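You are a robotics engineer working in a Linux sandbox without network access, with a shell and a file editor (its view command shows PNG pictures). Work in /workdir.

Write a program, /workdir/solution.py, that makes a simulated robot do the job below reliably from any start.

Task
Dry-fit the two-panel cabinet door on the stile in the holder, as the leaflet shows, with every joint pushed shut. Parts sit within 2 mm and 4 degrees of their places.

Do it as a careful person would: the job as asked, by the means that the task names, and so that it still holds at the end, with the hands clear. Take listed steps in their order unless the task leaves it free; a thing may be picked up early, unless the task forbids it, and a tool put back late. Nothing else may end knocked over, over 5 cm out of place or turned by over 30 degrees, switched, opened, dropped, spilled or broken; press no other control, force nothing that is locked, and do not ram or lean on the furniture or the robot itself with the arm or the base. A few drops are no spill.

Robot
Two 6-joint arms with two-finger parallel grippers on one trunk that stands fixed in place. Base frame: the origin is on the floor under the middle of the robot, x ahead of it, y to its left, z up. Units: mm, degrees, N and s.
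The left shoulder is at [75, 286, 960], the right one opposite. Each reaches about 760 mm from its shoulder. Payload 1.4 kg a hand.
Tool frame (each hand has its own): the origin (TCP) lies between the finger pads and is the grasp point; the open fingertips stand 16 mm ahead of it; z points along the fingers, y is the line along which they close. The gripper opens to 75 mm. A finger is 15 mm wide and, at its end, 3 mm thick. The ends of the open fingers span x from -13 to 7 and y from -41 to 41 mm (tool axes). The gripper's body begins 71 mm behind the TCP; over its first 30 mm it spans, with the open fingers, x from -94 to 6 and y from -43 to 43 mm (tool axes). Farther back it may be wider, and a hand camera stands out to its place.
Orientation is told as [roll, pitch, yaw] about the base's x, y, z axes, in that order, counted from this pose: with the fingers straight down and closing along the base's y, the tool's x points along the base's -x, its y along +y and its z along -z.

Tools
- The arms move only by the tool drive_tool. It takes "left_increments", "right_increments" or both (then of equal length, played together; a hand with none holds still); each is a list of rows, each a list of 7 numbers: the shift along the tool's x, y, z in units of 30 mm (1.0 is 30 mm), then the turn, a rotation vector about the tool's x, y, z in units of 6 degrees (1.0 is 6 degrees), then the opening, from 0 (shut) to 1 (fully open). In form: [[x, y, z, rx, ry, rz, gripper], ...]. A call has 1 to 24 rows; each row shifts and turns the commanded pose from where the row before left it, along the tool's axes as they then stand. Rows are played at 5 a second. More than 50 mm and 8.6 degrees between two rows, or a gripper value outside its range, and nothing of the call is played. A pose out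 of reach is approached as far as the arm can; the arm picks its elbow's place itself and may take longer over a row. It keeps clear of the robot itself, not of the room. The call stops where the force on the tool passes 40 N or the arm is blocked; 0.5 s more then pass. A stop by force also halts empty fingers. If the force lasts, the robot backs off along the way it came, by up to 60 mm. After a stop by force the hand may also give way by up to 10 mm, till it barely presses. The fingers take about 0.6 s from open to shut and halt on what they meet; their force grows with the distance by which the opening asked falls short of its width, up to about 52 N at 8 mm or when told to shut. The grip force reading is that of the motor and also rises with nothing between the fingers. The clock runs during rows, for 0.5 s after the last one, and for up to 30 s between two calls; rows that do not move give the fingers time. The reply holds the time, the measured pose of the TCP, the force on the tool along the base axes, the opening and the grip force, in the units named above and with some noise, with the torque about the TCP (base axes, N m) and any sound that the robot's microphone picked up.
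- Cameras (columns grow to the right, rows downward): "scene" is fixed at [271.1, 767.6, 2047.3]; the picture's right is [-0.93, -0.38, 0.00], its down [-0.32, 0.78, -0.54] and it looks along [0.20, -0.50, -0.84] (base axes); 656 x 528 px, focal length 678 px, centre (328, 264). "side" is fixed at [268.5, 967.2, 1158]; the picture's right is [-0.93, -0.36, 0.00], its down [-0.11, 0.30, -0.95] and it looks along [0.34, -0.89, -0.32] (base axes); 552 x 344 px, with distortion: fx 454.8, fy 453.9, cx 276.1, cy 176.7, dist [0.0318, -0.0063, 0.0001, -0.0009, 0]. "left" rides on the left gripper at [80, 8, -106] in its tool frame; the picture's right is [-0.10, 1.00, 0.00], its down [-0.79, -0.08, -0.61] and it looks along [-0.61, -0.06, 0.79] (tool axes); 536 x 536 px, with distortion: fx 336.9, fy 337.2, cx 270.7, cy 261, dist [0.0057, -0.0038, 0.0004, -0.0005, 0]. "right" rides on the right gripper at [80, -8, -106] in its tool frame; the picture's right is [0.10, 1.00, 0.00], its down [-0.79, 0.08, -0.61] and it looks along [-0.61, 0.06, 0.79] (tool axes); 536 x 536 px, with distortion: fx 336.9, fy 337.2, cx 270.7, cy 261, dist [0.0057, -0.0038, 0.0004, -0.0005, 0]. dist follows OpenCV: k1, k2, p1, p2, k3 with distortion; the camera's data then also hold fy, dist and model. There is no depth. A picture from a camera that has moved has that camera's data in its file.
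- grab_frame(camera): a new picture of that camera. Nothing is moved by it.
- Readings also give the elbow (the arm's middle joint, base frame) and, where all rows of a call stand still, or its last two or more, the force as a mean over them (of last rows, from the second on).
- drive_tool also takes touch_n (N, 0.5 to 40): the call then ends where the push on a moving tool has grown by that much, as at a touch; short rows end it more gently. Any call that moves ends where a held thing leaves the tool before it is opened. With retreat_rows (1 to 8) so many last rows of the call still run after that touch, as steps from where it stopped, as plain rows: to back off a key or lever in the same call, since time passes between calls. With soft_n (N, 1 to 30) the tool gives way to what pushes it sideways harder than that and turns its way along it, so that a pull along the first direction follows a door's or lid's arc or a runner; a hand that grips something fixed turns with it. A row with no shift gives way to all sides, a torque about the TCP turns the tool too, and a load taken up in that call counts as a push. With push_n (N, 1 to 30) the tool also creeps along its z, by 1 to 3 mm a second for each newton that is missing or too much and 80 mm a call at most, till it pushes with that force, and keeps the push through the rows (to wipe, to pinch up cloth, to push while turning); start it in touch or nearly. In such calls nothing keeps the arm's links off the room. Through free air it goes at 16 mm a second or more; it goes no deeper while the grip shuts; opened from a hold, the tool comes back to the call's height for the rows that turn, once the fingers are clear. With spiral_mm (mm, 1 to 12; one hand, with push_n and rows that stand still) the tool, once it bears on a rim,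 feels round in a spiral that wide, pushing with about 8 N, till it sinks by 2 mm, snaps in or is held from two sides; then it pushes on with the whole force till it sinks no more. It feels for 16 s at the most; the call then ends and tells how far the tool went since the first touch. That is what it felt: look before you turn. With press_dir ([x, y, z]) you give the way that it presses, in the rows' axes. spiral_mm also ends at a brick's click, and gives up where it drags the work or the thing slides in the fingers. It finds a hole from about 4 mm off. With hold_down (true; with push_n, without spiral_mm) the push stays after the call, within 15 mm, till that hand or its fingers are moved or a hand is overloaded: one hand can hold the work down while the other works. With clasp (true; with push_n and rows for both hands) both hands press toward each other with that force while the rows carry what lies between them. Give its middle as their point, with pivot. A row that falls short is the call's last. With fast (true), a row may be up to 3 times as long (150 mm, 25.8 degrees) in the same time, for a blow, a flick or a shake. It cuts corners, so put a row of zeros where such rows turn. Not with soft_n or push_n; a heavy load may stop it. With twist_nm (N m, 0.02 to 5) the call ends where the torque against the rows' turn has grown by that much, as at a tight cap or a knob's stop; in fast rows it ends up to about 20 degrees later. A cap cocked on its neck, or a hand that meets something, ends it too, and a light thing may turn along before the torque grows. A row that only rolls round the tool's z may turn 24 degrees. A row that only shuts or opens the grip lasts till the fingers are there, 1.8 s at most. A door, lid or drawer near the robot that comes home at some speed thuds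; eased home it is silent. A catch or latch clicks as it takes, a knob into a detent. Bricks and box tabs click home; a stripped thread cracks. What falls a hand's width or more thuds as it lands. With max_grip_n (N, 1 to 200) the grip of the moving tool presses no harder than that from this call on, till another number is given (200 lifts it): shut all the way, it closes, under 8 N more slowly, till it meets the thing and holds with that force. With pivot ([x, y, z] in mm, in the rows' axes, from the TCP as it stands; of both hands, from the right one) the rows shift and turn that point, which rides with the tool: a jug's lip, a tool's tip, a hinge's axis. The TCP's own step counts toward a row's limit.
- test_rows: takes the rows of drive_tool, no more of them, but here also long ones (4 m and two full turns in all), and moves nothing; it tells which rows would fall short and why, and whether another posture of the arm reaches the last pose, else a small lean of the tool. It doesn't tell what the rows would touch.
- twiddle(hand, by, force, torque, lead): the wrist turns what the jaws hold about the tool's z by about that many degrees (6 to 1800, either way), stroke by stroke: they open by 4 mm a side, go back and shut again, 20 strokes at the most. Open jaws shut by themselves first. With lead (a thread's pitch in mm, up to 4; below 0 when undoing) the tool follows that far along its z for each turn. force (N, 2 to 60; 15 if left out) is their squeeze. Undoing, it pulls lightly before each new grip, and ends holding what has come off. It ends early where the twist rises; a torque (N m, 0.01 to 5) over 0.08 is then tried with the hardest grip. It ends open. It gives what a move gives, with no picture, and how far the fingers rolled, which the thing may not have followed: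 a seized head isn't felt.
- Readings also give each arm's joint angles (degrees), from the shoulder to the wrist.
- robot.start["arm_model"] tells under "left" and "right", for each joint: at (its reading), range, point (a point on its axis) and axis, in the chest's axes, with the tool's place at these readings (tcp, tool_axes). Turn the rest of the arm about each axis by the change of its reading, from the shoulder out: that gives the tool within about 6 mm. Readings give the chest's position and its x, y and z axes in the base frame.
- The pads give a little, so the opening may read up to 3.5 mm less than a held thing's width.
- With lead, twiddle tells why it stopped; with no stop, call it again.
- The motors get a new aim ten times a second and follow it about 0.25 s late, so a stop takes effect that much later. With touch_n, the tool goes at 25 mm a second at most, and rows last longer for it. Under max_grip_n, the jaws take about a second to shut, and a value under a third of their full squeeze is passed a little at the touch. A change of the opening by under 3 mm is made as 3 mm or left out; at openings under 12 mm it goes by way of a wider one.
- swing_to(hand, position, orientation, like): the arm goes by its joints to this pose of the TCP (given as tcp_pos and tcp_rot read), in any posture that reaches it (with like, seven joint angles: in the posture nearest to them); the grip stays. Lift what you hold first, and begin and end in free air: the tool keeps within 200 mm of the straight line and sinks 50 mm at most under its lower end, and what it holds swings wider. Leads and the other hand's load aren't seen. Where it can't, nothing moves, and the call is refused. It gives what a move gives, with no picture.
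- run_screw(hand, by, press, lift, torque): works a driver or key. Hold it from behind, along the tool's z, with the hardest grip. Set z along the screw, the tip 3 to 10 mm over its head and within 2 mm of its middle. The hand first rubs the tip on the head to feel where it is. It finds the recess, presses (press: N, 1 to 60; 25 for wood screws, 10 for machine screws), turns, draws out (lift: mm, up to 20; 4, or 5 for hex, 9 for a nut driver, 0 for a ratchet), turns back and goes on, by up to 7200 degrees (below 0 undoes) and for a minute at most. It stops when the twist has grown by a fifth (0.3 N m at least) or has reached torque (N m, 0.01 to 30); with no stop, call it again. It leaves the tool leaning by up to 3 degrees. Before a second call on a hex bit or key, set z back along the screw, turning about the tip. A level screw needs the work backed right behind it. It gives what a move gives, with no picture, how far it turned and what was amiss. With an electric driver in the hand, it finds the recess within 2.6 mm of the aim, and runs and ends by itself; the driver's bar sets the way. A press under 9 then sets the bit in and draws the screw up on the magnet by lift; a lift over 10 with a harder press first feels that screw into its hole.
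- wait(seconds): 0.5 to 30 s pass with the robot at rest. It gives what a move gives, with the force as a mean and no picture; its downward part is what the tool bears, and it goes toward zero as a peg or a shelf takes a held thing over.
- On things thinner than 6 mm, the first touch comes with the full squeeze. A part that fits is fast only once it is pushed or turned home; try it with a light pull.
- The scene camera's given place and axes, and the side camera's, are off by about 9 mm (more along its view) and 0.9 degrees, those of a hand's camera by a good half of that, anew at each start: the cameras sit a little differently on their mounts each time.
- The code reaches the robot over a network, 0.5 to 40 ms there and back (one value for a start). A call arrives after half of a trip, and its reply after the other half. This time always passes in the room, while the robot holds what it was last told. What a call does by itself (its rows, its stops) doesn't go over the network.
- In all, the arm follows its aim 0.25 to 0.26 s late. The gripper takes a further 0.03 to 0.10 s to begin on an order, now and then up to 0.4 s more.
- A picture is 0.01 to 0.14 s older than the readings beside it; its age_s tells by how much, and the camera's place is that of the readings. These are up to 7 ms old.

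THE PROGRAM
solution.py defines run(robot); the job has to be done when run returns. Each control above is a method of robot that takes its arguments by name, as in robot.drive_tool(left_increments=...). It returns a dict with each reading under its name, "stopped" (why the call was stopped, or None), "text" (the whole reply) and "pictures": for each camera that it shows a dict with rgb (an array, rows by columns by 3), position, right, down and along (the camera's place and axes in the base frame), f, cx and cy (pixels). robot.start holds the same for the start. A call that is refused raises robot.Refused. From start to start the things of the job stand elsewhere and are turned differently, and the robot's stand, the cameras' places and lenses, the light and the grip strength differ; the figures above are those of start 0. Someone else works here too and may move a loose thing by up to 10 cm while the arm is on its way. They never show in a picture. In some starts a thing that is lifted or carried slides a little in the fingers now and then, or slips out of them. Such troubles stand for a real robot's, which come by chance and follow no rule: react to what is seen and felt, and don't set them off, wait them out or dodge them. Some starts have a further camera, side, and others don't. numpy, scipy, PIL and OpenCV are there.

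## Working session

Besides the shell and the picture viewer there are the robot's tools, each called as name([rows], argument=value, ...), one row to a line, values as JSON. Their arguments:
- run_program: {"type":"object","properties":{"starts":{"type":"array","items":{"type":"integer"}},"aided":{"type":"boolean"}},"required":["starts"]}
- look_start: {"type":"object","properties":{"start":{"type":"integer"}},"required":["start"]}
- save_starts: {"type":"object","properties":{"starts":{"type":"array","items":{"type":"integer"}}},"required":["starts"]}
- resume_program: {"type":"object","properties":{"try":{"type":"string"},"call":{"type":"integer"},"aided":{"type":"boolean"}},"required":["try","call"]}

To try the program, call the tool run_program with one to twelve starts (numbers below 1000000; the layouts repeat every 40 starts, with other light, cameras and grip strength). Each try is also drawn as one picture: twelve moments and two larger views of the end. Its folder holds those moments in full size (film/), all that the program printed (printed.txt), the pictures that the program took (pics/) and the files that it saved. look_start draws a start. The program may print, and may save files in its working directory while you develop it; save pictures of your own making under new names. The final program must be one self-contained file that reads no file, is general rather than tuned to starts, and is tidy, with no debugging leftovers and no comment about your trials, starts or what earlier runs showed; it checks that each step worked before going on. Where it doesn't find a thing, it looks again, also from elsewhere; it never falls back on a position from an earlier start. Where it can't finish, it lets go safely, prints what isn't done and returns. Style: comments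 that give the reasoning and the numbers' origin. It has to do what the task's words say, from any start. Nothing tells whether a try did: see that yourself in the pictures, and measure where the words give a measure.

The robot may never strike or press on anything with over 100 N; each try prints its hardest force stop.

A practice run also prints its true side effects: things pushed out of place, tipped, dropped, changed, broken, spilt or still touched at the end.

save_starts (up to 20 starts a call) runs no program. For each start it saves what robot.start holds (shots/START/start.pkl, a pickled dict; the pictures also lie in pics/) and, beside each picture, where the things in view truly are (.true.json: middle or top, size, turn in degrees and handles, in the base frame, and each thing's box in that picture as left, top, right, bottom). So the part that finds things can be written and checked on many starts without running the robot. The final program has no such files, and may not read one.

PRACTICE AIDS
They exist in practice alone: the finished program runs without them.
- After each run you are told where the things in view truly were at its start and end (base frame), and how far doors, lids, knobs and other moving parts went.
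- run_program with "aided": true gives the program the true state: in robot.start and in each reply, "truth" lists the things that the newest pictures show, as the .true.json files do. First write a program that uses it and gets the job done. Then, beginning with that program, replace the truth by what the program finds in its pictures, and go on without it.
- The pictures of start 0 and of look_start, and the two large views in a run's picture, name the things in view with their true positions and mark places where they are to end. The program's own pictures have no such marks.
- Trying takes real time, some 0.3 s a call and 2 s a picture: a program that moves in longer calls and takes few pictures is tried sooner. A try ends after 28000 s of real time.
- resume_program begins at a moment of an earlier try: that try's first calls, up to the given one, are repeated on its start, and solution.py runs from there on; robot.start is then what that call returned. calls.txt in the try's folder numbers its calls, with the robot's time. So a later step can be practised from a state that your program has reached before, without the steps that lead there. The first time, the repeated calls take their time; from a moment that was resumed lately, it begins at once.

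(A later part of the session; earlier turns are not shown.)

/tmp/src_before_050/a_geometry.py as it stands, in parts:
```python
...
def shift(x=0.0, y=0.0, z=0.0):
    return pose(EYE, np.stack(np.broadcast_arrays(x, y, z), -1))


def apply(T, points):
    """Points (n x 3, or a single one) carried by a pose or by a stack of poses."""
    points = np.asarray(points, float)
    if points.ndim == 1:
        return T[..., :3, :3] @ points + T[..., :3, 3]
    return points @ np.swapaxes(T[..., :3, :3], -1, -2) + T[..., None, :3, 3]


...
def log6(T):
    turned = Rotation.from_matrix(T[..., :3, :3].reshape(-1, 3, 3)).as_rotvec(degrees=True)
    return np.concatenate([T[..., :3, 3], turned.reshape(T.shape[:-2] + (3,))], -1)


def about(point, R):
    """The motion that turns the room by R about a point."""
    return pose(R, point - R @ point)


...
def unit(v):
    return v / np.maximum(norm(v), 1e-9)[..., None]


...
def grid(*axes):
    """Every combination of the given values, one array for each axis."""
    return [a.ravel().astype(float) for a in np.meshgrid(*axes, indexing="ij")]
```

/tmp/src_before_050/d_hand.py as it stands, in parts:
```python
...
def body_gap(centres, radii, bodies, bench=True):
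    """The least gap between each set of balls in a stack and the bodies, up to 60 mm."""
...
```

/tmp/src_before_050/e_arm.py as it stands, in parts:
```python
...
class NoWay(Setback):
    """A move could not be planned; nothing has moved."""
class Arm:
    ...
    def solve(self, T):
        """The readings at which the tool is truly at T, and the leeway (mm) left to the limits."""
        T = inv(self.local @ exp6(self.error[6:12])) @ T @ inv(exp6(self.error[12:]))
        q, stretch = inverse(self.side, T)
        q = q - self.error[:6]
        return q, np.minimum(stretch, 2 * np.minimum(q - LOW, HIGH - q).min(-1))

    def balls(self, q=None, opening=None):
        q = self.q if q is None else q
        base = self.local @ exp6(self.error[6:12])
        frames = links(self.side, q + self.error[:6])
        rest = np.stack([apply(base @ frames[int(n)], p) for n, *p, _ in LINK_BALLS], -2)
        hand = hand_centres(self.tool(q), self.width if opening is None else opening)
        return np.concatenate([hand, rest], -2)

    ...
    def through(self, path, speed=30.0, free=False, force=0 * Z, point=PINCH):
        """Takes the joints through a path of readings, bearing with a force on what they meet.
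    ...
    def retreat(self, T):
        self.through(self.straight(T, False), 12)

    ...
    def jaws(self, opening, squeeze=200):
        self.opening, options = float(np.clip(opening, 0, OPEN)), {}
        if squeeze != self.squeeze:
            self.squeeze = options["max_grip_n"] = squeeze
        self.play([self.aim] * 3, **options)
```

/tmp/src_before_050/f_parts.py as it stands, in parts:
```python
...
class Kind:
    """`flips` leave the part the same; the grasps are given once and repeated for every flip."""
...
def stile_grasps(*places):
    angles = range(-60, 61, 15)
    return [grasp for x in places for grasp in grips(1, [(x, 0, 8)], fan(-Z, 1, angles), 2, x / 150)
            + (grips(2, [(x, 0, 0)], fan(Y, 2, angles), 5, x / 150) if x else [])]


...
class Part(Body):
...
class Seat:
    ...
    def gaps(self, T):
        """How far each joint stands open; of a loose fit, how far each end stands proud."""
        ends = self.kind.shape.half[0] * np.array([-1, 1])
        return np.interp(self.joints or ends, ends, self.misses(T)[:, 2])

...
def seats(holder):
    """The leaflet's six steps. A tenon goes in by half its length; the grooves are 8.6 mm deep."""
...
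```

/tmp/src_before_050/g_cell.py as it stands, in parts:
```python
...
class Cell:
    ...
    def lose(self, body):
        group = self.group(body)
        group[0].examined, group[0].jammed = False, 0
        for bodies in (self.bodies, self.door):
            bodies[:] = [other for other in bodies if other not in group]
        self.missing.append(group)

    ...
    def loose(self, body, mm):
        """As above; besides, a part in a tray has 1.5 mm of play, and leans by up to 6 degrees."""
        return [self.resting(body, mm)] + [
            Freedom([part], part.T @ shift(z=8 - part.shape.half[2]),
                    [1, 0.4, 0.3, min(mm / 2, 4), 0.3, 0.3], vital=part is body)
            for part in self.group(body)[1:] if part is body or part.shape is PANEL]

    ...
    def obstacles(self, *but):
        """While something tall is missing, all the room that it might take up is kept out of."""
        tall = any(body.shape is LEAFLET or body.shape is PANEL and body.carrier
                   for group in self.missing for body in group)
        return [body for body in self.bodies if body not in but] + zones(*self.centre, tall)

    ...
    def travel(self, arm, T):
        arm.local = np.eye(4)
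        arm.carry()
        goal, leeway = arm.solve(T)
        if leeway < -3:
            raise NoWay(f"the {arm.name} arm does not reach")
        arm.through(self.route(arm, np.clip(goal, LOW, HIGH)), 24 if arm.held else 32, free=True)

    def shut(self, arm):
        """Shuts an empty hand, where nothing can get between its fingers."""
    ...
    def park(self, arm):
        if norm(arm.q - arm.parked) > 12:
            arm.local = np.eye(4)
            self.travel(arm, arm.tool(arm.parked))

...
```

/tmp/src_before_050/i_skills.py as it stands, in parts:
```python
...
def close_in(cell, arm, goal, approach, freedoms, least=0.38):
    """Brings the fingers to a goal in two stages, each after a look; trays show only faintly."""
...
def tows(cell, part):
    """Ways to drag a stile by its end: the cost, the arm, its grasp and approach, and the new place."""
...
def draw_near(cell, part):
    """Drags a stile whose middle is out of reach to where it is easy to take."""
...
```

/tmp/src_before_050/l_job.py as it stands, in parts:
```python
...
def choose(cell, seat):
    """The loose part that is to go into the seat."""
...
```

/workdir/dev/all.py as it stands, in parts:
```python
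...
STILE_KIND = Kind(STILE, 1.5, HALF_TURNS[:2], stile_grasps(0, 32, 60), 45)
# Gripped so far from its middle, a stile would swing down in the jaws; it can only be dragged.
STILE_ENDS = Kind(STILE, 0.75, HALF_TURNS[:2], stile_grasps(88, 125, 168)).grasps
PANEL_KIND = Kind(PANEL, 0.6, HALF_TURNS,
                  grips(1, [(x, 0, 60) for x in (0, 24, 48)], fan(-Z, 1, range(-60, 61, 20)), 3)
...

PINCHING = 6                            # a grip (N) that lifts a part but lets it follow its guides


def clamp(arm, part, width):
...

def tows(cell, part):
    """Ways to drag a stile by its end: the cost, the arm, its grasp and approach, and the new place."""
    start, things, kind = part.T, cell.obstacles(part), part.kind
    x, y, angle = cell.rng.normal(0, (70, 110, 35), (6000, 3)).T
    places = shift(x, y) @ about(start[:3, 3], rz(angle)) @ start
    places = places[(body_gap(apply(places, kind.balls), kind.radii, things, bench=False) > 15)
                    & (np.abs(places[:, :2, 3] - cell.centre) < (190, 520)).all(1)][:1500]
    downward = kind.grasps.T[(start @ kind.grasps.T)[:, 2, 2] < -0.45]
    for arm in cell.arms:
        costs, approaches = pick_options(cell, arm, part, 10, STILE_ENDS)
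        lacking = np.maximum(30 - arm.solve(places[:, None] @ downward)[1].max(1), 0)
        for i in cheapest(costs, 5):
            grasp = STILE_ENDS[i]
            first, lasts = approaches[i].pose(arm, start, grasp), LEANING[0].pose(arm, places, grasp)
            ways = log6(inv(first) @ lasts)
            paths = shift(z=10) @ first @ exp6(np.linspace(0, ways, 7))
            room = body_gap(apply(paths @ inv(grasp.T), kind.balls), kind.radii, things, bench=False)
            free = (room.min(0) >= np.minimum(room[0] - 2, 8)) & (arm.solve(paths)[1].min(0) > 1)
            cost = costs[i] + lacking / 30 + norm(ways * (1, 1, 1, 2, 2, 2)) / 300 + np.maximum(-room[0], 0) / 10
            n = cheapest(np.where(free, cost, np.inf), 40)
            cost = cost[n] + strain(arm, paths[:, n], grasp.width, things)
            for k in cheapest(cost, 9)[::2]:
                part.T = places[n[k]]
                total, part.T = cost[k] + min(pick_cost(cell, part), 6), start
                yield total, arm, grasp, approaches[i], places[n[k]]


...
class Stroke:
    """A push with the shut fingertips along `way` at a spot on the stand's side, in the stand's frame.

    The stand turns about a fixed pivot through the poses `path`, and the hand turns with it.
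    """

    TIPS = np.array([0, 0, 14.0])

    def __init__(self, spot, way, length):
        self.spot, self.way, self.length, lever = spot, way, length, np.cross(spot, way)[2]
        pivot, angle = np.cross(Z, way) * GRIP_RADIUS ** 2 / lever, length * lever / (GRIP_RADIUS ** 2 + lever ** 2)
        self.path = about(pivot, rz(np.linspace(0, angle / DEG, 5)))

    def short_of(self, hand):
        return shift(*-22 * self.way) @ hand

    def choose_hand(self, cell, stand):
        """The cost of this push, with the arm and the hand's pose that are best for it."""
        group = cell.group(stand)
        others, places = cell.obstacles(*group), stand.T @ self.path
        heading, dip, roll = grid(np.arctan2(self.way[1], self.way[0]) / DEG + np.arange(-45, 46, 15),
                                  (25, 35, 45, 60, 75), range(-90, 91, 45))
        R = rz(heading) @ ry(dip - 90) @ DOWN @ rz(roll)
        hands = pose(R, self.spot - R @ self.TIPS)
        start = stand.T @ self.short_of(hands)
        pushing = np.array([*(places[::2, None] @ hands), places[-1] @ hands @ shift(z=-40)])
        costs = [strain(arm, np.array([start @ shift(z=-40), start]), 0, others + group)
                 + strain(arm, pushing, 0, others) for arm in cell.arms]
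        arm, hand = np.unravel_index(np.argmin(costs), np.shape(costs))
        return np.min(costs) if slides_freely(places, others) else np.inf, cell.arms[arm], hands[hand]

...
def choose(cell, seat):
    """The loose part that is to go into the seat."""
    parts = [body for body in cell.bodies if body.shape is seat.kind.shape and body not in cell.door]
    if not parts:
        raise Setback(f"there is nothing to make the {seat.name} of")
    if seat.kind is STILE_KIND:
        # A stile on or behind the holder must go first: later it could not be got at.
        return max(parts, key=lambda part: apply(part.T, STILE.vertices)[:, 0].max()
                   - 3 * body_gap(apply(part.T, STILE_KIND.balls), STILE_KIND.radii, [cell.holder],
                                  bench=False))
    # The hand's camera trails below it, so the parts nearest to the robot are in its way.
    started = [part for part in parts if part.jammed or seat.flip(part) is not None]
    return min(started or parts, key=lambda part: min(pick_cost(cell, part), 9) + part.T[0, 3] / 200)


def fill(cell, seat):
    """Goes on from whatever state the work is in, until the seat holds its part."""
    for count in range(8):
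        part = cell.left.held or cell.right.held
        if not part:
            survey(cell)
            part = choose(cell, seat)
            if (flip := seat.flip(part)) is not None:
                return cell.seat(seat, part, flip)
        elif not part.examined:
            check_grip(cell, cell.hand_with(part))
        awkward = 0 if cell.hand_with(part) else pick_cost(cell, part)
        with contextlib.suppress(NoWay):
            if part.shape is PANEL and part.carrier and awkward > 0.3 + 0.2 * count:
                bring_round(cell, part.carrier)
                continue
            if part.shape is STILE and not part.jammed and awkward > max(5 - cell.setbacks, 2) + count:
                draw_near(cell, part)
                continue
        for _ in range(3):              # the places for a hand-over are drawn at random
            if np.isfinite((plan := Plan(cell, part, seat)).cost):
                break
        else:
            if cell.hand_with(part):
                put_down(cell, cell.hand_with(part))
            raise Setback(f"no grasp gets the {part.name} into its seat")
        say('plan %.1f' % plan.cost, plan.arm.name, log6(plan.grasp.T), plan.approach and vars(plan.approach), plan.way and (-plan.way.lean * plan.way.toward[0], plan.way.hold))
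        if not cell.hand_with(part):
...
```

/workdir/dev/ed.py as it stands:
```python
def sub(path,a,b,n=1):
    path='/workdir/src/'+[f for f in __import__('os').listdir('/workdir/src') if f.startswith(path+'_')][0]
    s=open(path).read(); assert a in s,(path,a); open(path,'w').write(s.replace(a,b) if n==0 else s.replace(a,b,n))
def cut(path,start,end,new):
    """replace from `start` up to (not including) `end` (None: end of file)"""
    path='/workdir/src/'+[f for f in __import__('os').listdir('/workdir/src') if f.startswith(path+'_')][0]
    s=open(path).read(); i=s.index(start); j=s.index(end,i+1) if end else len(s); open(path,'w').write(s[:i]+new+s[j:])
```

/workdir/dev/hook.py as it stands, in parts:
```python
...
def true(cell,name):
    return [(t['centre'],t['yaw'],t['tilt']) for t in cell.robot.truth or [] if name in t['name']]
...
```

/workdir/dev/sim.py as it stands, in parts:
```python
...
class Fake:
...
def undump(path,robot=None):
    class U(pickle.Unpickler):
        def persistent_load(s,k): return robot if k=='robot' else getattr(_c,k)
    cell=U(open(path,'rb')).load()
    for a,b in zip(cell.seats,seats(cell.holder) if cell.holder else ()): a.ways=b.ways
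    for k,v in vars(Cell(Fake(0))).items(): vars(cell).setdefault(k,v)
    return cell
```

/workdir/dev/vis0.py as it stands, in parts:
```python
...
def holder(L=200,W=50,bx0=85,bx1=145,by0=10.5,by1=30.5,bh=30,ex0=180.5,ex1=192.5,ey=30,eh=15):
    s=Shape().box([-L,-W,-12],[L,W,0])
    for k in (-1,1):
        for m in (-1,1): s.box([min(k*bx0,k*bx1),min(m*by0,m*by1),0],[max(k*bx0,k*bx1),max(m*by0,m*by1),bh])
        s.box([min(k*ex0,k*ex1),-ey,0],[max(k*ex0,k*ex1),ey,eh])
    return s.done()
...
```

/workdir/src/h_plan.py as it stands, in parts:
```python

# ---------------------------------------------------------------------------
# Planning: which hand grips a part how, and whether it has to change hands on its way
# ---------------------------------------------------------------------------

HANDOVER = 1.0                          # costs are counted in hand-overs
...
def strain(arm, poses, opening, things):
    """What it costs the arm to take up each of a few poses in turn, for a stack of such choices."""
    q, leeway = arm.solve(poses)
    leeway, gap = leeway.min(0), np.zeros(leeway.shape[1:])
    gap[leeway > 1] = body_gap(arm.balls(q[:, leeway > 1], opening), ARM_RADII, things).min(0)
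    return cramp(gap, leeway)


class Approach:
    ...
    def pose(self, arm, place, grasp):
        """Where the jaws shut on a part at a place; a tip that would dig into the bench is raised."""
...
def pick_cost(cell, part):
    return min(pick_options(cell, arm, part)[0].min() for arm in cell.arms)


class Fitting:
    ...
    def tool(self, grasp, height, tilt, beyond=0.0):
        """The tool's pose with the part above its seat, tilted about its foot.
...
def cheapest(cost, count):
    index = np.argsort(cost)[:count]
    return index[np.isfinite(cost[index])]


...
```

```bash
cd /workdir; PYTHONPATH=dev python3 - <<'E'
from ed import *
cut('i','def tows(','''

# ---------------------------------------------------------------------------
# Sliding the stand round''','''def plan_rake(cell, arm, part):
    """How to hook the shut fingers behind a stile's nearer end, and draw that toward the shoulder.

    Gives the cost, the hand's poses, and the stile's new place: pushed 150 mm from its middle, it
    turns about a point 84 mm to the other side of that.
    """
    middle, outline = part.T[:3, 3], apply(part.T, STILE.vertices) - part.T[:3, 3]
    sight, along = middle - (60, 300 * arm.side, 0), unit(part.T[:3, 0] * (1, 1, 0))
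    along, away = (way * np.sign(way @ sight) for way in (along, np.cross(Z, along)))
    edge = middle - 150 * along + away * (outline @ away).max() + Z * outline[:, 2].max()
    turned = about(middle + 84 * along, rz(np.linspace(0, 15, 4) * np.cross(along, away)[2])) @ part.T
    # The holder stays put, and the stand can be pushed back; all else has to be left alone.
    others = [body for body in cell.obstacles(part) if body.shape not in (HOLDER, STAND, PANEL)]
    room = body_gap(apply(turned, part.kind.balls), part.kind.radii, others, bench=False)
    heading, dip, roll, behind, depth = grid(np.arctan2(away[1], away[0]) / DEG + np.arange(-60, 61, 15),
                                             (35, 42, 50, 60, 75), range(-90, 91, 45), (12, 20, 30), (13, 20))
    R = rz(heading) @ ry(dip - 90) @ DOWN @ rz(roll)
    T = pose(R, edge + np.outer(behind, away) - np.outer(depth, Z) - R @ TIPS)
    drawn = pose(EYE, np.outer(np.linspace(0, -70, 5), away))[:, None] @ T
    cost = (strain(arm, np.array([T @ shift(z=-45), T @ shift(z=-20), T]), 0, cell.obstacles())
            + strain(arm, np.array([*drawn[::2], drawn[-1] @ shift(z=-45)]), 0, cell.obstacles(part))
            + behind / 40 - depth / 25)
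    return cost.min() if room.min() >= min(room[0] - 2, 5) else np.inf, drawn[:, cost.argmin()], turned[-1]


def rake(cell, part):
    """A stile that no hand gets in line with is drawn nearer, and turned to point at the robot."""
    cost, path, place, arm = min([(*plan_rake(cell, arm, part), arm) for arm in cell.arms],
                                 key=lambda option: option[0])
    if np.isinf(cost):
        raise NoWay("no hand gets behind the stile")
    say('rake %.1f' % cost, arm.name, log6(part.T), log6(path[0]), true(cell, 'stile'))
    hands = inv(part.T) @ path
    cell.park(arm.other)
    cell.shut(arm)
    cell.travel(arm, path[0] @ shift(z=-45))
    part.examined = False
    close_in(cell, arm, lambda: part.T @ hands[0], 45, lambda mm: cell.loose(part, mm))
    for stand in [body for body in cell.bodies if body.shape is STAND]:
        cell.displaced.setdefault(stand, stand.T)
    path = part.T @ hands
    arm.through(list(arm.solve(path)[0]), 6, point=TIPS, force=unit(path[-1] - path[0])[:3, 3] * 0)
    say('raked', (arm.tool() - path[-1])[:3, 3], arm.force)
    arm.retreat(shift(*0.12 * (path[0] - path[-1])[:3, 3]) @ arm.tool() @ shift(z=-45))
    part.T = place
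    cell.park(arm)
    cell.lose(part)                     # it may also have tipped over
''')
sub('i',"force=unit(path[-1] - path[0])[:3, 3] * 0)","force=unit((path[-1] - path[0])[:3, 3]))")
sub('i',"""    TIPS = np.array([0, 0, 14.0])

""","")
sub('i',"self.TIPS","TIPS",0)
sub('i',"""PINCHING = 6                            # a grip (N) that lifts a part but lets it follow its guides
""","""PINCHING = 6                            # a grip (N) that lifts a part but lets it follow its guides
TIPS = np.array([0, 0, 14.0])           # the point of the shut fingers that pushes things along
""")
sub('f',"""# Gripped so far from its middle, a stile would swing down in the jaws; it can only be dragged.
STILE_ENDS = Kind(STILE, 0.75, HALF_TURNS[:2], stile_grasps(88, 125, 168)).grasps
""","")
sub('l',"""            if part.shape is STILE and not part.jammed and awkward > max(5 - cell.setbacks, 2) + count:
                draw_near(cell, part)
                continue
""","""            if part.shape is STILE and not part.jammed and count < 6 and awkward > (
                    2.8 if count or cell.setbacks else 3.8):
                rake(cell, part)
                continue
""")
sub('l',"for count in range(8):","for count in range(11):")
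E
cat > dev/t57.py <<'E'
from sim import *
np.set_printoptions(precision=1,suppress=True,linewidth=200)
for path,n in (('../runs/049_start174/state0059.pkl',14),('../runs/049_start185/state0068.pkl',25)):
    cell=undump(path,Fake(n))
    for b in cell.bodies:
        if not b.carrier: print(b.name,b.T[:3,3],b.T[:3,0])
    part=choose(cell,cell.seats[0])
    for k in range(5):
        t=time.time()
        o=[(*plan_rake(cell,a,part),a) for a in cell.arms]; c,p,place,arm=min(o,key=lambda o:o[0])
        print('pick %.1f'%pick_cost(cell,part),part.T[:3,3],'%.0f'%log6(pose(rz(np.arctan2(part.T[1,0],part.T[0,0])/DEG)))[5],[round(x[0],2) for x in o],arm.name,apply(p[0],TIPS),p[0][:3,2],p[0][:3,1],'leeway',arm.solve(p)[1], 'gap',cell.gaps(arm,arm.solve(p[0])[0],0),'%.1fs'%(time.time()-t))
        if np.isinf(c): break
        part.T=place
E
cd dev; python3 t57.py
```

```text
holder [646.4  66.9 774.5] [-0. -1.  0.]
leaflet [939.8 352.1 748.3] [-0.1 -1.  -0. ]
stile [ 805.5 -226.   763.2] [-0.3 -1.   0. ]
stile [537.7  45.8 750.8] [ 0. -1.  0.]
block [ 492.1 -258.   750.2] [-0.3 -1.  -0. ]
stand [ 654.4 -243.7  753.4] [ 0.1 -1.   0. ]
rail [518.9 401.  750.7] [-0.1 -1.  -0. ]
rail [469.9 297.  750.3] [ 0.3 -0.9 -0. ]
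rail [627.  550.6 750.5] [-0.4 -0.9 -0. ]
pick inf [ 805.5 -226.   763.2] -105 [np.float64(inf), np.float64(inf)] left [864.9 -86.5 773.3] [ 0.2 -0.8 -0.6] [-0.2  0.6 -0.8] leeway [-261.  -243.5 -226.  -208.5 -191.1] gap -2.98620141066041 0.2s
holder [596.4  42.7 774.5] [-0. -1.  0.]
leaflet [911.6 430.8 741. ] [-0.1 -1.  -0. ]
stile [418.1  40.6 750.8] [ 0. -1.  0.]
stile [676.9 180.  750.4] [-0.1 -1.   0. ]
block [ 498.2 -280.   749.1] [-0.1 -1.   0. ]
stand [ 672.  -296.   753.9] [ 0.5 -0.9  0. ]
rail [546.2 391.7 750.6] [-0.1 -1.  -0. ]
rail [503.7 286.1 751.4] [ 0.2 -1.  -0. ]
rail [536.8 518.5 750.6] [ 0.1 -1.  -0. ]
pick inf [676.9 180.  750.4] -93 [inf, np.float64(inf)] left [738.  326.7 747.8] [ 0.6 -0.  -0.8] [ 0.8 -0.   0.6] leeway [16.4 33.9 51.4 60.4 60.3] gap 4.314986459372615 0.7s
```

```bash
cd /workdir/dev; cat > t58.py <<'E'
from sim import *
np.set_printoptions(precision=1,suppress=True,linewidth=200)
for path,n,side in (('../runs/049_start174/state0059.pkl',14,1),('../runs/049_start185/state0068.pkl',25,0)):
    cell=undump(path,Fake(n)); part=choose(cell,cell.seats[0]); arm=cell.arms[side]
    middle, outline = part.T[:3, 3], apply(part.T, STILE.vertices) - part.T[:3, 3]
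    sight, along = middle - (60, 300 * arm.side, 0), unit(part.T[:3, 0] * (1, 1, 0))
    along, away = (way * np.sign(way @ sight) for way in (along, np.cross(Z, along)))
    edge = middle - 150 * along + away * (outline @ away).max() + Z * outline[:, 2].max()
    turned = about(middle + 84 * along, rz(np.linspace(0, 15, 4) * np.cross(along, away)[2])) @ part.T
    print(along,away,edge, apply(turned,[(-180,0,0),(180,0,0)]))
    for b in cell.obstacles(part):
        r=body_gap(apply(turned, part.kind.balls), part.kind.radii, [b], bench=False)
        if r.min()<40: print(b.name,r)
    heading, dip, roll, behind, depth = grid(np.arctan2(away[1], away[0]) / DEG + np.arange(-60, 61, 15),
                                             (35, 42, 50, 60, 75), range(-90, 91, 45), (12, 20, 30), (13, 20))
    R = rz(heading) @ ry(dip - 90) @ DOWN @ rz(roll)
    T = pose(R, edge + np.outer(behind, away) - np.outer(depth, Z) - R @ TIPS)
    q,lee=arm.solve(T); ok=lee>1
    print(ok.sum(), np.unique(dip[ok]), lee.max())
    for b in cell.obstacles():
        g=body_gap(arm.balls(q[ok],0),ARM_RADII,[b])
        if ok.any(): print(b.name,(g>.5).sum(),g.max())
E
python3 t58.py
```

```text
[ 0.3  1.  -0. ] [ 1.  -0.3  0. ] [ 777.3 -373.7  786.3] [[[ 851.1  -51.9  762.7]
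  [ 759.9 -400.1  763.7]]

 [[ 859.1  -54.3  762.7]
  [ 737.9 -393.3  763.7]]

 [[ 866.8  -57.5  762.7]
  [ 716.5 -384.6  763.7]]

 [[ 874.3  -61.3  762.7]
  [ 696.  -374.1  763.7]]]
stand [56.6 40.5 23.1  5.6]
panel [60.  60.  47.2 29.6]
8 [35.] 8.816508438120024
holder 8 29.94812977116536
leaflet 8 29.94812977116536
stile 0 -7.755946918161267
stile 8 29.94812977116536
block 8 29.94812977116536
tenon 8 29.94812977116536
tenon 8 29.94812977116536
tenon 8 29.94812977116536
tenon 8 29.94812977116536
tenon 8 29.94812977116536
tenon 8 29.94812977116536
stand 8 29.94812977116513
panel 4 29.94812977116513
panel 4 3.234518681881326
rail 8 29.94812977116536
rail 8 29.94812977116536
rail 8 29.94812977116536
zone 8 29.94812977116536
zone 8 29.94812977116536
zone 8 29.94812977116536
zone 8 29.94812977116536
[-0.1 -1.   0. ] [ 1.  -0.1  0. ] [708.1 328.4 760.8] [[[687.2 359.7 750.3]
  [666.5   0.3 750.4]]

 [[664.1 360.  750.3]
  [674.9   0.2 750.4]]

 [[641.2 358.3 750.3]
  [683.3   0.8 750.4]]

 [[618.4 354.6 750.3]
  [691.5   2.1 750.4]]]
holder [  3.3   3.6  -8.1 -11.8]
rail [56.6 34.7 14.2  4.6]
rail [60.  60.  55.9 38.5]
328 [35. 42. 50. 60.] 61.332157521118376
holder 135 4.869793872913224
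leaflet 150 4.869793872913224
stile 150 4.869793872913224
stile 16 4.317851910621793
block 150 4.869793872913224
tenon 150 4.869793872913224
tenon 150 4.869793872913224
tenon 150 4.869793872913224
tenon 150 4.869793872913224
tenon 150 4.869793872913224
tenon 150 4.869793872913224
stand 150 4.869793872913224
panel 150 4.869793872913224
panel 150 4.869793872913224
rail 135 4.869793872913224
rail 136 4.869793872913224
rail 150 4.869793872913224
zone 150 4.869793872913224
zone 150 4.869793872913224
zone 150 4.869793872913224
zone 150 4.869793872913224
```

```bash
cd /workdir; PYTHONPATH=dev python3 - <<'E'
from ed import *
cut('i','def plan_rake(','def rake(','''def plan_rake(cell, arm, part):
    """How to hook the shut fingers behind a stile's nearer end, and draw that toward the shoulder.

    Gives the cost, the hand's poses, and the stile's new place: pushed 160 mm from its middle, it
    turns about a point 80 mm to the other side of that.
    """
    middle, outline = part.T[:3, 3], apply(part.T, STILE.vertices) - part.T[:3, 3]
    sight, along = middle - (60, 300 * arm.side, 0), unit(part.T[:3, 0] * (1, 1, 0))
    along, away = (way * np.sign(way @ sight) for way in (along, np.cross(Z, along)))
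    edge = middle - 160 * along + away * (outline @ away).max() + Z * outline[:, 2].max()
    turned = about(middle + 80 * along, rz(np.linspace(0, 13, 4) * np.cross(along, away)[2])) @ part.T
    # The holder stays put, the stand can be pushed back, and the door's own parts may be nudged.
    others = [body for body in cell.bodies if body.shape in (BLOCK, LEAFLET)]
    room = body_gap(apply(turned, part.kind.balls), part.kind.radii, others, bench=False)
    heading, dip, roll, depth, clear = grid(range(-45, 46, 15), (23, 28, 34, 42, 50, 60, 75),
                                            range(-90, 91, 45), (8, 13), (8, 12, 16))
    R = rz(np.arctan2(away[1], away[0]) / DEG + heading) @ ry(dip - 90) @ DOWN @ rz(roll)
    slope = np.arctan2(-R[:, 2, 2], R[:, :, 2] @ away)          # of the fingers, across the stile
    behind = depth / np.tan(slope) + clear / np.sin(slope)
    T = pose(R, edge + np.outer(behind, away) - np.outer(depth, Z) - R @ TIPS)
    drawn = pose(EYE, np.outer(np.linspace(0, -65, 5), away))[:, None] @ T
    cost = (strain(arm, np.array([T @ shift(z=-45), T @ shift(z=-20), T]), 0, cell.obstacles())
            + strain(arm, np.array([*drawn[::2], drawn[-1] @ shift(z=-45)]), 0, cell.obstacles(part))
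            + behind / 40 - depth / 12)
    return cost.min() if room.min() >= min(room[0] - 2, 5) else np.inf, drawn[:, cost.argmin()], turned[-1]


''')
sub('i',"force=unit((path[-1] - path[0])[:3, 3]))","force=0.7 * (way - Z))")
sub('i',"""    path = part.T @ hands
""","""    path = part.T @ hands
    way = unit((path[-1] - path[0])[:3, 3])
""")
sub('i',"arm.retreat(shift(*0.12 * (path[0] - path[-1])[:3, 3]) @ arm.tool() @ shift(z=-45))","arm.retreat(shift(*6 * (Z - way)) @ arm.tool() @ shift(z=-45))")
E
cd dev; python3 t57.py | grep pick
```

```text
pick inf [ 805.5 -226.   763.2] -105 [np.float64(inf), np.float64(inf)] left [883.7 -81.1 778.3] [ 0.5 -0.8 -0.4] [-0.2  0.3 -0.9] leeway [-210.7 -194.6 -178.4 -162.3 -146.2] gap 15.104705946229988 0.2s
pick inf [676.9 180.  750.4] -93 [np.float64(0.3), np.float64(inf)] left [725.8 337.4 752.8] [ 0.6 -0.  -0.8] [ 0.8 -0.   0.6] leeway [29.1 45.3 58.8 58.6 58.5] gap 2.2114599786931812 1.2s
pick inf [658.8 179.  750.4] -80 [np.float64(-0.09), np.float64(inf)] left [676.9 344.4 752.8] [ 0.5  0.1 -0.9] [-0.9 -0.1 -0.5] leeway [40.4 45.8 45.7 45.6 45.5] gap 8.571275137541257 1.8s
pick inf [641.4 173.9 750.4] -67 [np.float64(inf), np.float64(inf)] left [627.1 341.4 752.8] [ 0.9 -0.3 -0.4] [-0.4  0.1 -0.9] leeway [83.6 83.9 81.5 74.8 68.2] gap -19.589005825920673 2.2s
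```

```bash
cd /workdir/dev; cat > t58.py <<'E'
from sim import *
np.set_printoptions(precision=1,suppress=True,linewidth=200)
for path,n,side in (('../runs/049_start174/state0059.pkl',14,1),):
    cell=undump(path,Fake(n)); part=choose(cell,cell.seats[0]); arm=cell.arms[side]
    middle, outline = part.T[:3, 3], apply(part.T, STILE.vertices) - part.T[:3, 3]
    sight, along = middle - (60, 300 * arm.side, 0), unit(part.T[:3, 0] * (1, 1, 0))
    along, away = (way * np.sign(way @ sight) for way in (along, np.cross(Z, along)))
    for b in cell.bodies:
        if b.shape is PANEL: print(apply(b.T,b.shape.vertices).min(0),apply(b.T,b.shape.vertices).max(0))
    for xx in (130,160,172):
      edge = middle - xx * along + away * (outline @ away).max() + Z * outline[:, 2].max()
      heading, dip, roll, depth, clear = grid(range(-45, 61, 7), (23, 28, 34, 42, 50, 60, 75),
                                            range(-180, 180, 30), (8, 13), (8, 12, 16))
      R = rz(np.arctan2(away[1], away[0]) / DEG + heading) @ ry(dip - 90) @ DOWN @ rz(roll)
      slope = np.arctan2(-R[:, 2, 2], R[:, :, 2] @ away)          # of the fingers, across the stile
      behind = depth / np.tan(slope) + clear / np.sin(slope)
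      T = pose(R, edge + np.outer(behind, away) - np.outer(depth, Z) - R @ TIPS)
      drawn = pose(EYE, np.outer(np.linspace(0, -65, 5), away))[:, None] @ T
      q,lee=arm.solve(T); ok=lee>1
      print(xx,ok.sum(), np.unique(dip[ok]), lee.max())
      c1=strain(arm, np.array([T]), 0, [part]); c2=strain(arm, np.array([T]), 0, cell.obstacles(part)); c3=strain(arm, np.array([T @ shift(z=-45), T @ shift(z=-20), T]), 0, cell.obstacles())
      c4=strain(arm, drawn[::2], 0, cell.obstacles(part)); c5=strain(arm, np.array([drawn[-1] @ shift(z=-45)]), 0, cell.obstacles(part))
      print([np.isfinite(c).sum() for c in (c1,c2,c1+c2,c3,c3+c4,c3+c4+c5)])
      for i in cheapest(c3+c4,6): print(heading[i],dip[i],roll[i],depth[i],clear[i],'%.1f %.1f %.1f %.1f'%(c3[i],c4[i],c5[i],lee[i]))
      for i in cheapest(c3,4): print('  ',heading[i],dip[i],roll[i],depth[i],clear[i],'%.1f %.1f %.1f %.1f'%(c3[i],c4[i],c5[i],lee[i]))
E
python3 t58.py
```

```text
[ 612.7 -308.9  746.3] [ 637.7 -188.1  890.5]
[ 668.1 -299.5  746.4] [ 693.1 -179.1  890.7]
130 4 [23. 28.] 2.6178405357082966
[np.int64(0), np.int64(0), np.int64(0), np.int64(0), np.int64(0), np.int64(0)]
160 16 [23. 28. 34.] 7.191138004428467
[np.int64(0), np.int64(15), np.int64(0), np.int64(0), np.int64(0), np.int64(0)]
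172 25 [23. 28. 34.] 9.027265503834826
[np.int64(0), np.int64(22), np.int64(0), np.int64(0), np.int64(0), np.int64(0)]
```

```bash
cd /workdir/dev; sed -n 96,109p ../src/d_hand.py; cat > t58.py <<'E'
from sim import *
np.set_printoptions(precision=1,suppress=True,linewidth=200)
for path,n,side in (('../runs/049_start174/state0059.pkl',14,1),):
    cell=undump(path,Fake(n)); part=choose(cell,cell.seats[0]); arm=cell.arms[side]
    middle, outline = part.T[:3, 3], apply(part.T, STILE.vertices) - part.T[:3, 3]
    sight, along = middle - (60, 300 * arm.side, 0), unit(part.T[:3, 0] * (1, 1, 0))
    along, away = (way * np.sign(way @ sight) for way in (along, np.cross(Z, along)))
    for xx,op in itertools.product((165,),(0,24,32,40,48)):
      edge = middle - xx * along + away * (outline @ away).max() + Z * outline[:, 2].max()
      heading, dip, roll, depth, clear = grid(range(-15, 46, 7), (23, 28, 34, 38,42, 46,50, 60),
                                            range(-120, 121, 30), (8, 13), (2,4,6,8, 12, 16))
      R = rz(np.arctan2(away[1], away[0]) / DEG + heading) @ ry(dip - 90) @ DOWN @ rz(roll)
      slope = np.arctan2(-R[:, 2, 2], R[:, :, 2] @ away)          # of the fingers, across the stile
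      behind = depth / np.tan(slope) + clear / np.sin(slope)
      T = pose(R, edge + np.outer(behind, away) - np.outer(depth, Z) - R @ TIPS)@shift(y=-op/2*np.sign(R[:,2,1]))
      drawn = pose(EYE, np.outer(np.linspace(0, -65, 5), away))[:, None] @ T
      q,lee=arm.solve(T); ok=lee>1
      print(xx,op,ok.sum(), np.unique(dip[ok]), lee.max())
      c1=strain(arm, np.array([T]), op, [part]); c2=strain(arm, np.array([T]), op, cell.obstacles(part)); c3=strain(arm, np.array([T @ shift(z=-45), T @ shift(z=-20), T]), op, cell.obstacles())
      c4=strain(arm, drawn[::2], op, cell.obstacles(part)); c5=strain(arm, np.array([drawn[-1] @ shift(z=-45)]), op, cell.obstacles(part))
      print([int(np.isfinite(c).sum()) for c in (c1,c2,c1+c2,c3,c3+c4,c3+c4+c5)])
      for i in cheapest(c3+c4,6): print(heading[i],dip[i],roll[i],depth[i],clear[i],'%.1f %.1f %.1f %.1f'%(c3[i],c4[i],c5[i],lee[i]))
      for i in cheapest(c3,4): print('  ',heading[i],dip[i],roll[i],depth[i],clear[i],'%.1f %.1f %.1f %.1f'%(c3[i],c4[i],c5[i],lee[i]))
E
python3 t58.py; cd ..; ./trc 174 | grep "draw near\|pinched\|towed" | head
```

```text
def hand_balls():
    """The gripper as it collides: rows of x, y, z, radius and the way it moves as the jaws open.

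    All but the fingers are a few mm too big, as they need more leeway than the fingertips.
    """
    balls = []
    for z in (14.4, 11, 7, 3, -2, -8, -15, -23, -32, -42, -52):
        x0, x1, y0, y1 = (np.interp(-z, -FINGER[:, 0], column) for column in FINGER.T[1:])
        r = (y1 - y0) / 2
        for x in np.linspace(x0 + r, x1 - r, 4 if z > -40 else 6):
            balls += [(x, sign * (y0 + r), z, r, sign) for sign in (-1, 1)]
    balls += [(x, y, -75, 17, 0) for x, y in zip(*grid(np.linspace(-80, -8, 5), (-32, -11, 11, 32)))]
165 0 228 [23. 28. 34. 38.] 21.589504433043714
[0, 147, 0, 0, 0, 0]
165 24 381 [23. 28. 34. 38. 42.] 23.824904622922702
[0, 188, 0, 0, 0, 0]
165 32 461 [23. 28. 34. 38. 42.] 24.51335998709385
[4, 203, 0, 0, 0, 0]
165 40 528 [23. 28. 34. 38. 42. 46.] 25.65248507838146
[19, 95, 0, 0, 0, 0]
165 48 618 [23. 28. 34. 38. 42. 46.] 26.761683932262656
[3, 5, 1, 1, 0, 0]
   34.0 38.0 -60.0 8.0 2.0 1.0 inf 0.0 4.9
[61] draw near 6.6 right [170.5 0. 12.3] {'lean': 47, 'slant': 0, 'spare': 43.5, 'cost': 3.5343999999999998} [805.5 -226. 763.2 0.1 -0.4 -104.7] [717.1 -344.4 763.2 -0.1 -0.5 -138.]
[73] pinched 0.0
```

```bash
cd /workdir/dev; sed -i 's/^    middle, outline = /    cell.bodies=[b for b in cell.bodies if b.shape is not PANEL]\n&/' t58.py; python3 t58.py
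```

```text
165 0 228 [23. 28. 34. 38.] 21.589504433043714
[0, 194, 0, 0, 0, 0]
165 24 381 [23. 28. 34. 38. 42.] 23.824904622922702
[0, 286, 0, 0, 0, 0]
165 32 461 [23. 28. 34. 38. 42.] 24.51335998709385
[4, 310, 0, 0, 0, 0]
165 40 528 [23. 28. 34. 38. 42. 46.] 25.65248507838146
[19, 184, 3, 3, 3, 3]
-1.0 34.0 60.0 8.0 2.0 1.0 0.6 0.0 7.2
-1.0 34.0 60.0 8.0 4.0 1.1 0.7 0.0 3.7
6.0 34.0 60.0 8.0 2.0 1.2 0.8 0.0 2.6
   -1.0 34.0 60.0 8.0 2.0 1.0 0.6 0.0 7.2
   -1.0 34.0 60.0 8.0 4.0 1.1 0.7 0.0 3.7
   6.0 34.0 60.0 8.0 2.0 1.2 0.8 0.0 2.6
165 48 618 [23. 28. 34. 38. 42. 46.] 26.761683932262656
[3, 18, 3, 3, 3, 3]
34.0 38.0 -60.0 8.0 2.0 1.0 1.0 0.0 4.9
-8.0 38.0 60.0 8.0 2.0 1.1 1.1 0.0 3.7
-1.0 38.0 60.0 8.0 2.0 1.2 1.1 0.0 1.7
   34.0 38.0 -60.0 8.0 2.0 1.0 1.0 0.0 4.9
   -8.0 38.0 60.0 8.0 2.0 1.1 1.1 0.0 3.7
   -1.0 38.0 60.0 8.0 2.0 1.2 1.1 0.0 1.7
```

```bash
cd /workdir/dev; cat > t58.py <<'E'
from sim import *
np.set_printoptions(precision=1,suppress=True,linewidth=200)
cell=undump('../runs/049_start174/state0059.pkl',Fake(14)); part=choose(cell,cell.seats[0]); arm=cell.right
print('groove z',part.T[:3,2])
middle, outline = part.T[:3, 3], apply(part.T, STILE.vertices) - part.T[:3, 3]
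sight, along = middle - (60, 300 * arm.side, 0), unit(part.T[:3, 0] * (1, 1, 0))
along, away = (way * np.sign(way @ sight) for way in (along, np.cross(Z, along)))
full=cell.obstacles(part); empty=[b for b in full if b.shape is not PANEL]
for xx,op in itertools.product((160,171,),(0,40,50,62,75)):
      edge = middle - xx * along + away * (outline @ away).max() + Z * outline[:, 2].max()
      heading, dip, roll, depth, clear = grid(range(-30, 61, 10), (15,22, 28, 34, 40, 46),
                                            range(-180, 180, 15), (8, 14,22), (3,6,9, 13))
      R = rz(np.arctan2(away[1], away[0]) / DEG + heading) @ ry(dip - 90) @ DOWN @ rz(roll)
      slope = np.arctan2(-R[:, 2, 2], R[:, :, 2] @ away)          # of the fingers, across the stile
      behind = depth / np.tan(slope) + clear / np.sin(slope)
      T = pose(R, edge + np.outer(behind, away) - np.outer(depth, Z) - R @ TIPS)@shift(y=-op/2*np.sign(R[:,:,1]@(away+Z)))
      drawn = pose(EYE, np.outer(np.linspace(0, -45, 3), away))[:, None] @ T
      q,lee=arm.solve(T)
      for name,things in (('full',full),('empty',empty)):
        c=strain(arm, np.array([T @ shift(z=-45), T @ shift(z=-20), T]), op, things+[part])+strain(arm, drawn, op, things)
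        print(xx,op,name,int(np.isfinite(c).sum()),*['| h%d d%d r%d dep%d cl%d c%.1f lee%.0f'%(heading[i],dip[i],roll[i],depth[i],clear[i],c[i],lee[i]) for i in cheapest(c,3)])
E
time python3 t58.py
```

```text
groove z [-0.  0.  1.]
160 0 full 0
160 0 empty 0
160 40 full 0
160 40 empty 0
160 50 full 0
160 50 empty 1 | h0 d46 r105 dep8 cl3 c2.2 lee4
160 62 full 0
160 62 empty 0
160 75 full 0
160 75 empty 1 | h40 d34 r-30 dep8 cl3 c2.3 lee1
171 0 full 0
171 0 empty 0
171 40 full 1 | h40 d34 r-90 dep8 cl9 c2.1 lee4
171 40 empty 6 | h-10 d34 r60 dep8 cl3 c1.6 lee8 | h0 d34 r60 dep8 cl3 c1.7 lee6 | h20 d40 r-105 dep8 cl9 c1.9 lee7
171 50 full 1 | h40 d34 r-45 dep8 cl3 c2.0 lee2
171 50 empty 6 | h10 d46 r120 dep8 cl3 c1.9 lee6 | h40 d34 r-45 dep8 cl3 c1.9 lee2 | h0 d46 r105 dep8 cl3 c2.1 lee6
171 62 full 0
171 62 empty 1 | h30 d34 r-30 dep8 cl3 c1.7 lee1
171 75 full 0
171 75 empty 2 | h30 d34 r-30 dep8 cl3 c1.9 lee5 | h40 d34 r-30 dep8 cl3 c2.1 lee2
real	0m17.908s
user	0m17.830s
sys	0m0.170s
```

```bash
cd /workdir; PYTHONPATH=dev python3 - <<'E'
from ed import *
cut('i','def plan_rake(','''

# ---------------------------------------------------------------------------
# Sliding the stand round''','''def rakes(cell, part):
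    """Ways to hook a finger behind a stile's nearer end and to draw that toward the shoulder.

    Each has a cost, the arm, its opening and its poses, and the stile's new place: pushed at its
    end, it turns about a point 75 mm beyond its middle. With the jaws open, the hand gets farther.
    """
    middle, outline = part.T[:3, 3], apply(part.T, STILE.vertices) - part.T[:3, 3]
    # The holder stays put, the stand can be pushed back, and the door's own parts may be nudged.
    others = [body for body in cell.bodies if body.shape in (BLOCK, LEAFLET)]
    heading, dip, roll, depth, clear = grid(range(-40, 41, 10), (34, 40, 46, 54, 63, 75),
                                            range(-120, 121, 30), (8, 13), (3, 6, 9, 13))
    for (opening, end, length), arm in itertools.product(((0, 160, 65), (40, 171, 45), (50, 171, 45)), cell.arms):
        sight, along = middle - (60, 300 * arm.side, 0), unit(part.T[:3, 0] * (1, 1, 0))
        along, away = (way * np.sign(way @ sight) for way in (along, np.cross(Z, along)))
        edge = middle - end * along + away * (outline @ away).max() + Z * outline[:, 2].max()
        turned = about(middle + 75 * along, rz(np.linspace(0, length / 5, 4) * np.cross(along, away)[2])) @ part.T
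        room = body_gap(apply(turned, part.kind.balls), part.kind.radii, others, bench=False)
        R = rz(np.arctan2(away[1], away[0]) / DEG + heading) @ ry(dip - 90) @ DOWN @ rz(roll)
        slope = np.arctan2(-R[:, 2, 2], R[:, :, 2] @ away)      # of the fingers, across the stile
        behind = depth / np.tan(slope) + clear / np.sin(slope)
        T = (pose(R, edge + np.outer(behind, away) - np.outer(depth, Z) - R @ TIPS)
             @ shift(y=-opening / 2 * np.sign(R[:, :, 1] @ (away + Z))))
        path = pose(EYE, np.outer(np.linspace(0, -length, 5), away))[:, None] @ T
        cost = (strain(arm, np.array([T @ shift(z=-45), T @ shift(z=-20), T]), opening, cell.obstacles())
                + strain(arm, path[::2], opening, cell.obstacles(part)) + behind / 40 - depth / 12)
        if np.isfinite(cost).any() and room.min() >= min(room[0] - 2, 5):
            yield cost.min() + opening / 40, arm, opening, path[:, cost.argmin()], turned[-1]


def rake(cell, part):
    """A stile that no hand gets in line with is drawn nearer, and turned to point at the robot."""
    if not (options := list(itertools.islice(rakes(cell, part), 2))):
        raise NoWay("no hand gets behind the stile")
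    _, arm, opening, path, place = min(options, key=lambda option: option[0])
    say('rake %.1f' % _, arm.name, opening, log6(part.T), log6(path[0]), true(cell, 'stile'))
    hands, way = inv(part.T) @ path, unit((path[-1] - path[0])[:3, 3])
    cell.park(arm.other)
    cell.shut(arm)
    arm.jaws(opening)
    cell.travel(arm, path[0] @ shift(z=-45))
    part.examined = False
    close_in(cell, arm, lambda: part.T @ hands[0], 45, lambda mm: cell.loose(part, mm))
    say('hooked', (arm.tool() - part.T @ hands[0])[:3, 3], arm.force, true(cell, 'stile'))
    for stand in [body for body in cell.bodies if body.shape is STAND]:
        cell.displaced.setdefault(stand, stand.T)
    arm.through(list(arm.solve(part.T @ hands)[0]), 6, point=TIPS, force=0.7 * (way - Z))
    say('raked', (arm.tool() - part.T @ hands[-1])[:3, 3], arm.force)
    arm.retreat(shift(*6 * (Z - way)) @ arm.tool() @ shift(z=-45))
    part.T = place
    cell.park(arm)
    cell.lose(part)                     # it may also have tipped over
''')
sub('l',"""        # A stile on or behind the holder must go first: later it could not be got at.
""","""        # A stile on or behind the holder must go first: later it could not be got at. One that is
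        # out of reach now may be less so once the stand is empty.
        parts = [part for part in parts if pick_cost(cell, part) < np.inf or any(rakes(cell, part))] or parts
""")
E
cat > dev/t57.py <<'E'
from sim import *
np.set_printoptions(precision=1,suppress=True,linewidth=200)
for path,n in (('../runs/049_start174/state0059.pkl',14),('../runs/049_start185/state0068.pkl',25)):
    cell=undump(path,Fake(n))
    t=time.time(); part=choose(cell,cell.seats[0]); print('choose %.1fs'%(time.time()-t))
    for k in range(4):
        t=time.time()
        o=list(itertools.islice(rakes(cell,part),2))
        print('pick %.1f'%pick_cost(cell,part),part.T[:3,3],'%.0f'%log6(pose(rz(np.arctan2(part.T[1,0],part.T[0,0])/DEG)))[5],[(round(x[0],2),x[1].name,x[2]) for x in o],'%.1fs'%(time.time()-t))
        if not o: break
        c,arm,op,p,place=min(o,key=lambda o:o[0])
        print('   ',apply(p[0],TIPS),p[0][:3,2],p[0][:3,1],'leeway',arm.solve(p)[1], 'gap',cell.gaps(arm,arm.solve(p[0])[0],op))
        part.T=place
E
cd dev; python3 t57.py
```

```text
choose 0.5s
pick inf [ 805.5 -226.   763.2] -105 [(np.float64(3.02), 'right', 40)] 0.5s
    [ 783.8 -404.5  761.7] [ 0.7  0.4 -0.6] [-0.5 -0.2 -0.8] leeway [3.6 8.4 8.6 8.7 8.9] gap 1.0720634233471167
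pick inf [ 794.3 -222.1  763.2] -114 [(np.float64(1.47), 'right', 0), (np.float64(1.69), 'right', 40)] 2.0s
    [ 762.2 -382.7  778.3] [ 0.8  0.1 -0.6] [-0.1  1.   0. ] leeway [ 4.3 19.9 35.5 51.  66.4] gap 2.638018612362738
pick inf [ 779.7 -213.6  763.2] -127 [(np.float64(0.21), 'right', 0), (np.float64(0.59), 'right', 40)] 4.1s
    [ 719.8 -368.5  773.3] [ 0.8  0.  -0.6] [0.5 0.5 0.7] leeway [ 53.   67.5  81.8  96.1 110.2] gap 6.083626873298862
pick inf [ 767.3 -202.   763.2] -140 [] 7.2s
choose 2.1s
pick inf [676.9 180.  750.4] -93 [(np.float64(0.31), 'left', 0), (np.float64(2.66), 'left', 40)] 4.3s
    [734.4 336.9 752.8] [ 0.7 -0.  -0.7] [ 0.7 -0.   0.7] leeway [32.9 49.1 59.1 58.9 58.8] gap 4.2245086250543595
pick inf [659.9 179.  750.4] -80 [(np.float64(-0.11), 'left', 0), (np.float64(1.43), 'left', 40)] 8.2s
    [673.6 343.7 752.8] [ 0.4  0.1 -0.9] [-0.9 -0.2 -0.5] leeway [31.9 45.8 45.7 45.6 45.4] gap 7.077680627237
pick inf [643.6 174.3 750.4] -67 [(np.float64(1.44), 'left', 40), (np.float64(1.81), 'left', 50)] 14.0s
    [622.3 329.4 747.8] [ 0.4  0.1 -0.9] [-0.2  1.   0. ] leeway [36.9 47.3 57.7 68.1 78.5] gap 1.5103707156321469
pick inf [633.1 168.9 750.4] -58 [] 14.1s
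```

```bash
cd /workdir; PYTHONPATH=dev python3 - <<'E'
from ed import *
sub('l',"""        # A stile on or behind the holder must go first: later it could not be got at. One that is
        # out of reach now may be less so once the stand is empty.
        parts = [part for part in parts if pick_cost(cell, part) < np.inf or any(rakes(cell, part))] or parts
""","""        # A stile on or behind the holder must go first: later it could not be got at. One that is
        # out of reach elsewhere waits until the bench is clearer.
        parts = [part for part in parts if abs((inv(cell.holder.T) @ part.T)[0, 3]) < HOLDER.half[0] + 20
                 or np.isfinite(pick_cost(cell, part))] or parts
""")
E
cat > dev/t57.py <<'E'
from sim import *
np.set_printoptions(precision=1,suppress=True,linewidth=200)
cell=undump('../runs/049_start174/state0059.pkl',Fake(14))
part=[b for b in cell.bodies if b.shape is STILE and b.T[0,3]>700][0]
print(choose(cell,cell.seats[0]).T[:3,3])
cell.bodies=[b for b in cell.bodies if not isinstance(b,Part) or b is part]
for s in cell.seats[:-1]:
    s.part=Part(s.name.split()[-1],s.kind,s.upright); cell.door.append(s.part); cell.bodies.append(s.part)
T0=part.T
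for flat in (0,1):
    part.T=T0
    for k in range(6):
        t=time.time()
        o=list(itertools.islice(rakes(cell,part),2))
        print('pick %.1f'%pick_cost(cell,part),part.T[:3,3],'%.0f'%log6(pose(rz(np.arctan2(part.T[1,0],part.T[0,0])/DEG)))[5],[(round(x[0],2),x[1].name,x[2]) for x in o],'%.1fs'%(time.time()-t), 'room %.0f'%body_gap(apply(part.T,part.kind.balls),part.kind.radii,cell.obstacles(part),bench=False))
        if not o: break
        c,arm,op,p,place=min(o,key=lambda o:o[0])
        part.T=place
        if flat and not k:
            s=np.sign(part.T[0,1]); part.T=part.T@about(np.array([0,-10*s,-22.5]),rx(90*s))
E
cd dev; python3 t57.py
```

```text
[537.7  45.8 750.8]
pick inf [ 805.5 -226.   763.2] -105 [(np.float64(2.34), 'right', 40), (np.float64(2.73), 'right', 50)] 0.5s room 57
pick inf [ 794.3 -222.1  763.2] -114 [(np.float64(0.64), 'right', 0), (np.float64(1.13), 'right', 40)] 2.0s room 28
pick inf [ 779.7 -213.6  763.2] -127 [(np.float64(-0.1), 'right', 0), (np.float64(0.53), 'right', 40)] 4.1s room -13
pick 2.1 [ 767.3 -202.   763.2] -140 [(np.float64(-0.11), 'right', 0), (np.float64(0.67), 'right', 40)] 4.4s room -21
pick 6.1 [ 757.8 -187.9  763.2] -153 [(np.float64(0.76), 'right', 40), (np.float64(1.07), 'right', 50)] 5.8s room -21
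pick inf [ 753.3 -177.   763.2] -162 [] 4.3s room -21
pick inf [ 805.5 -226.   763.2] -105 [(np.float64(2.34), 'right', 40), (np.float64(2.73), 'right', 50)] 0.5s room 57
pick inf [ 764.6 -209.1  750.5] -114 [(np.float64(0.46), 'right', 0)] 5.0s room -10
pick inf [ 749.9 -200.6  750.5] -127 [(np.float64(2.06), 'right', 40), (np.float64(2.3), 'right', 50)] 7.3s room -20
pick inf [ 741.1 -192.9  750.5] -136 [] 7.7s room -21
```

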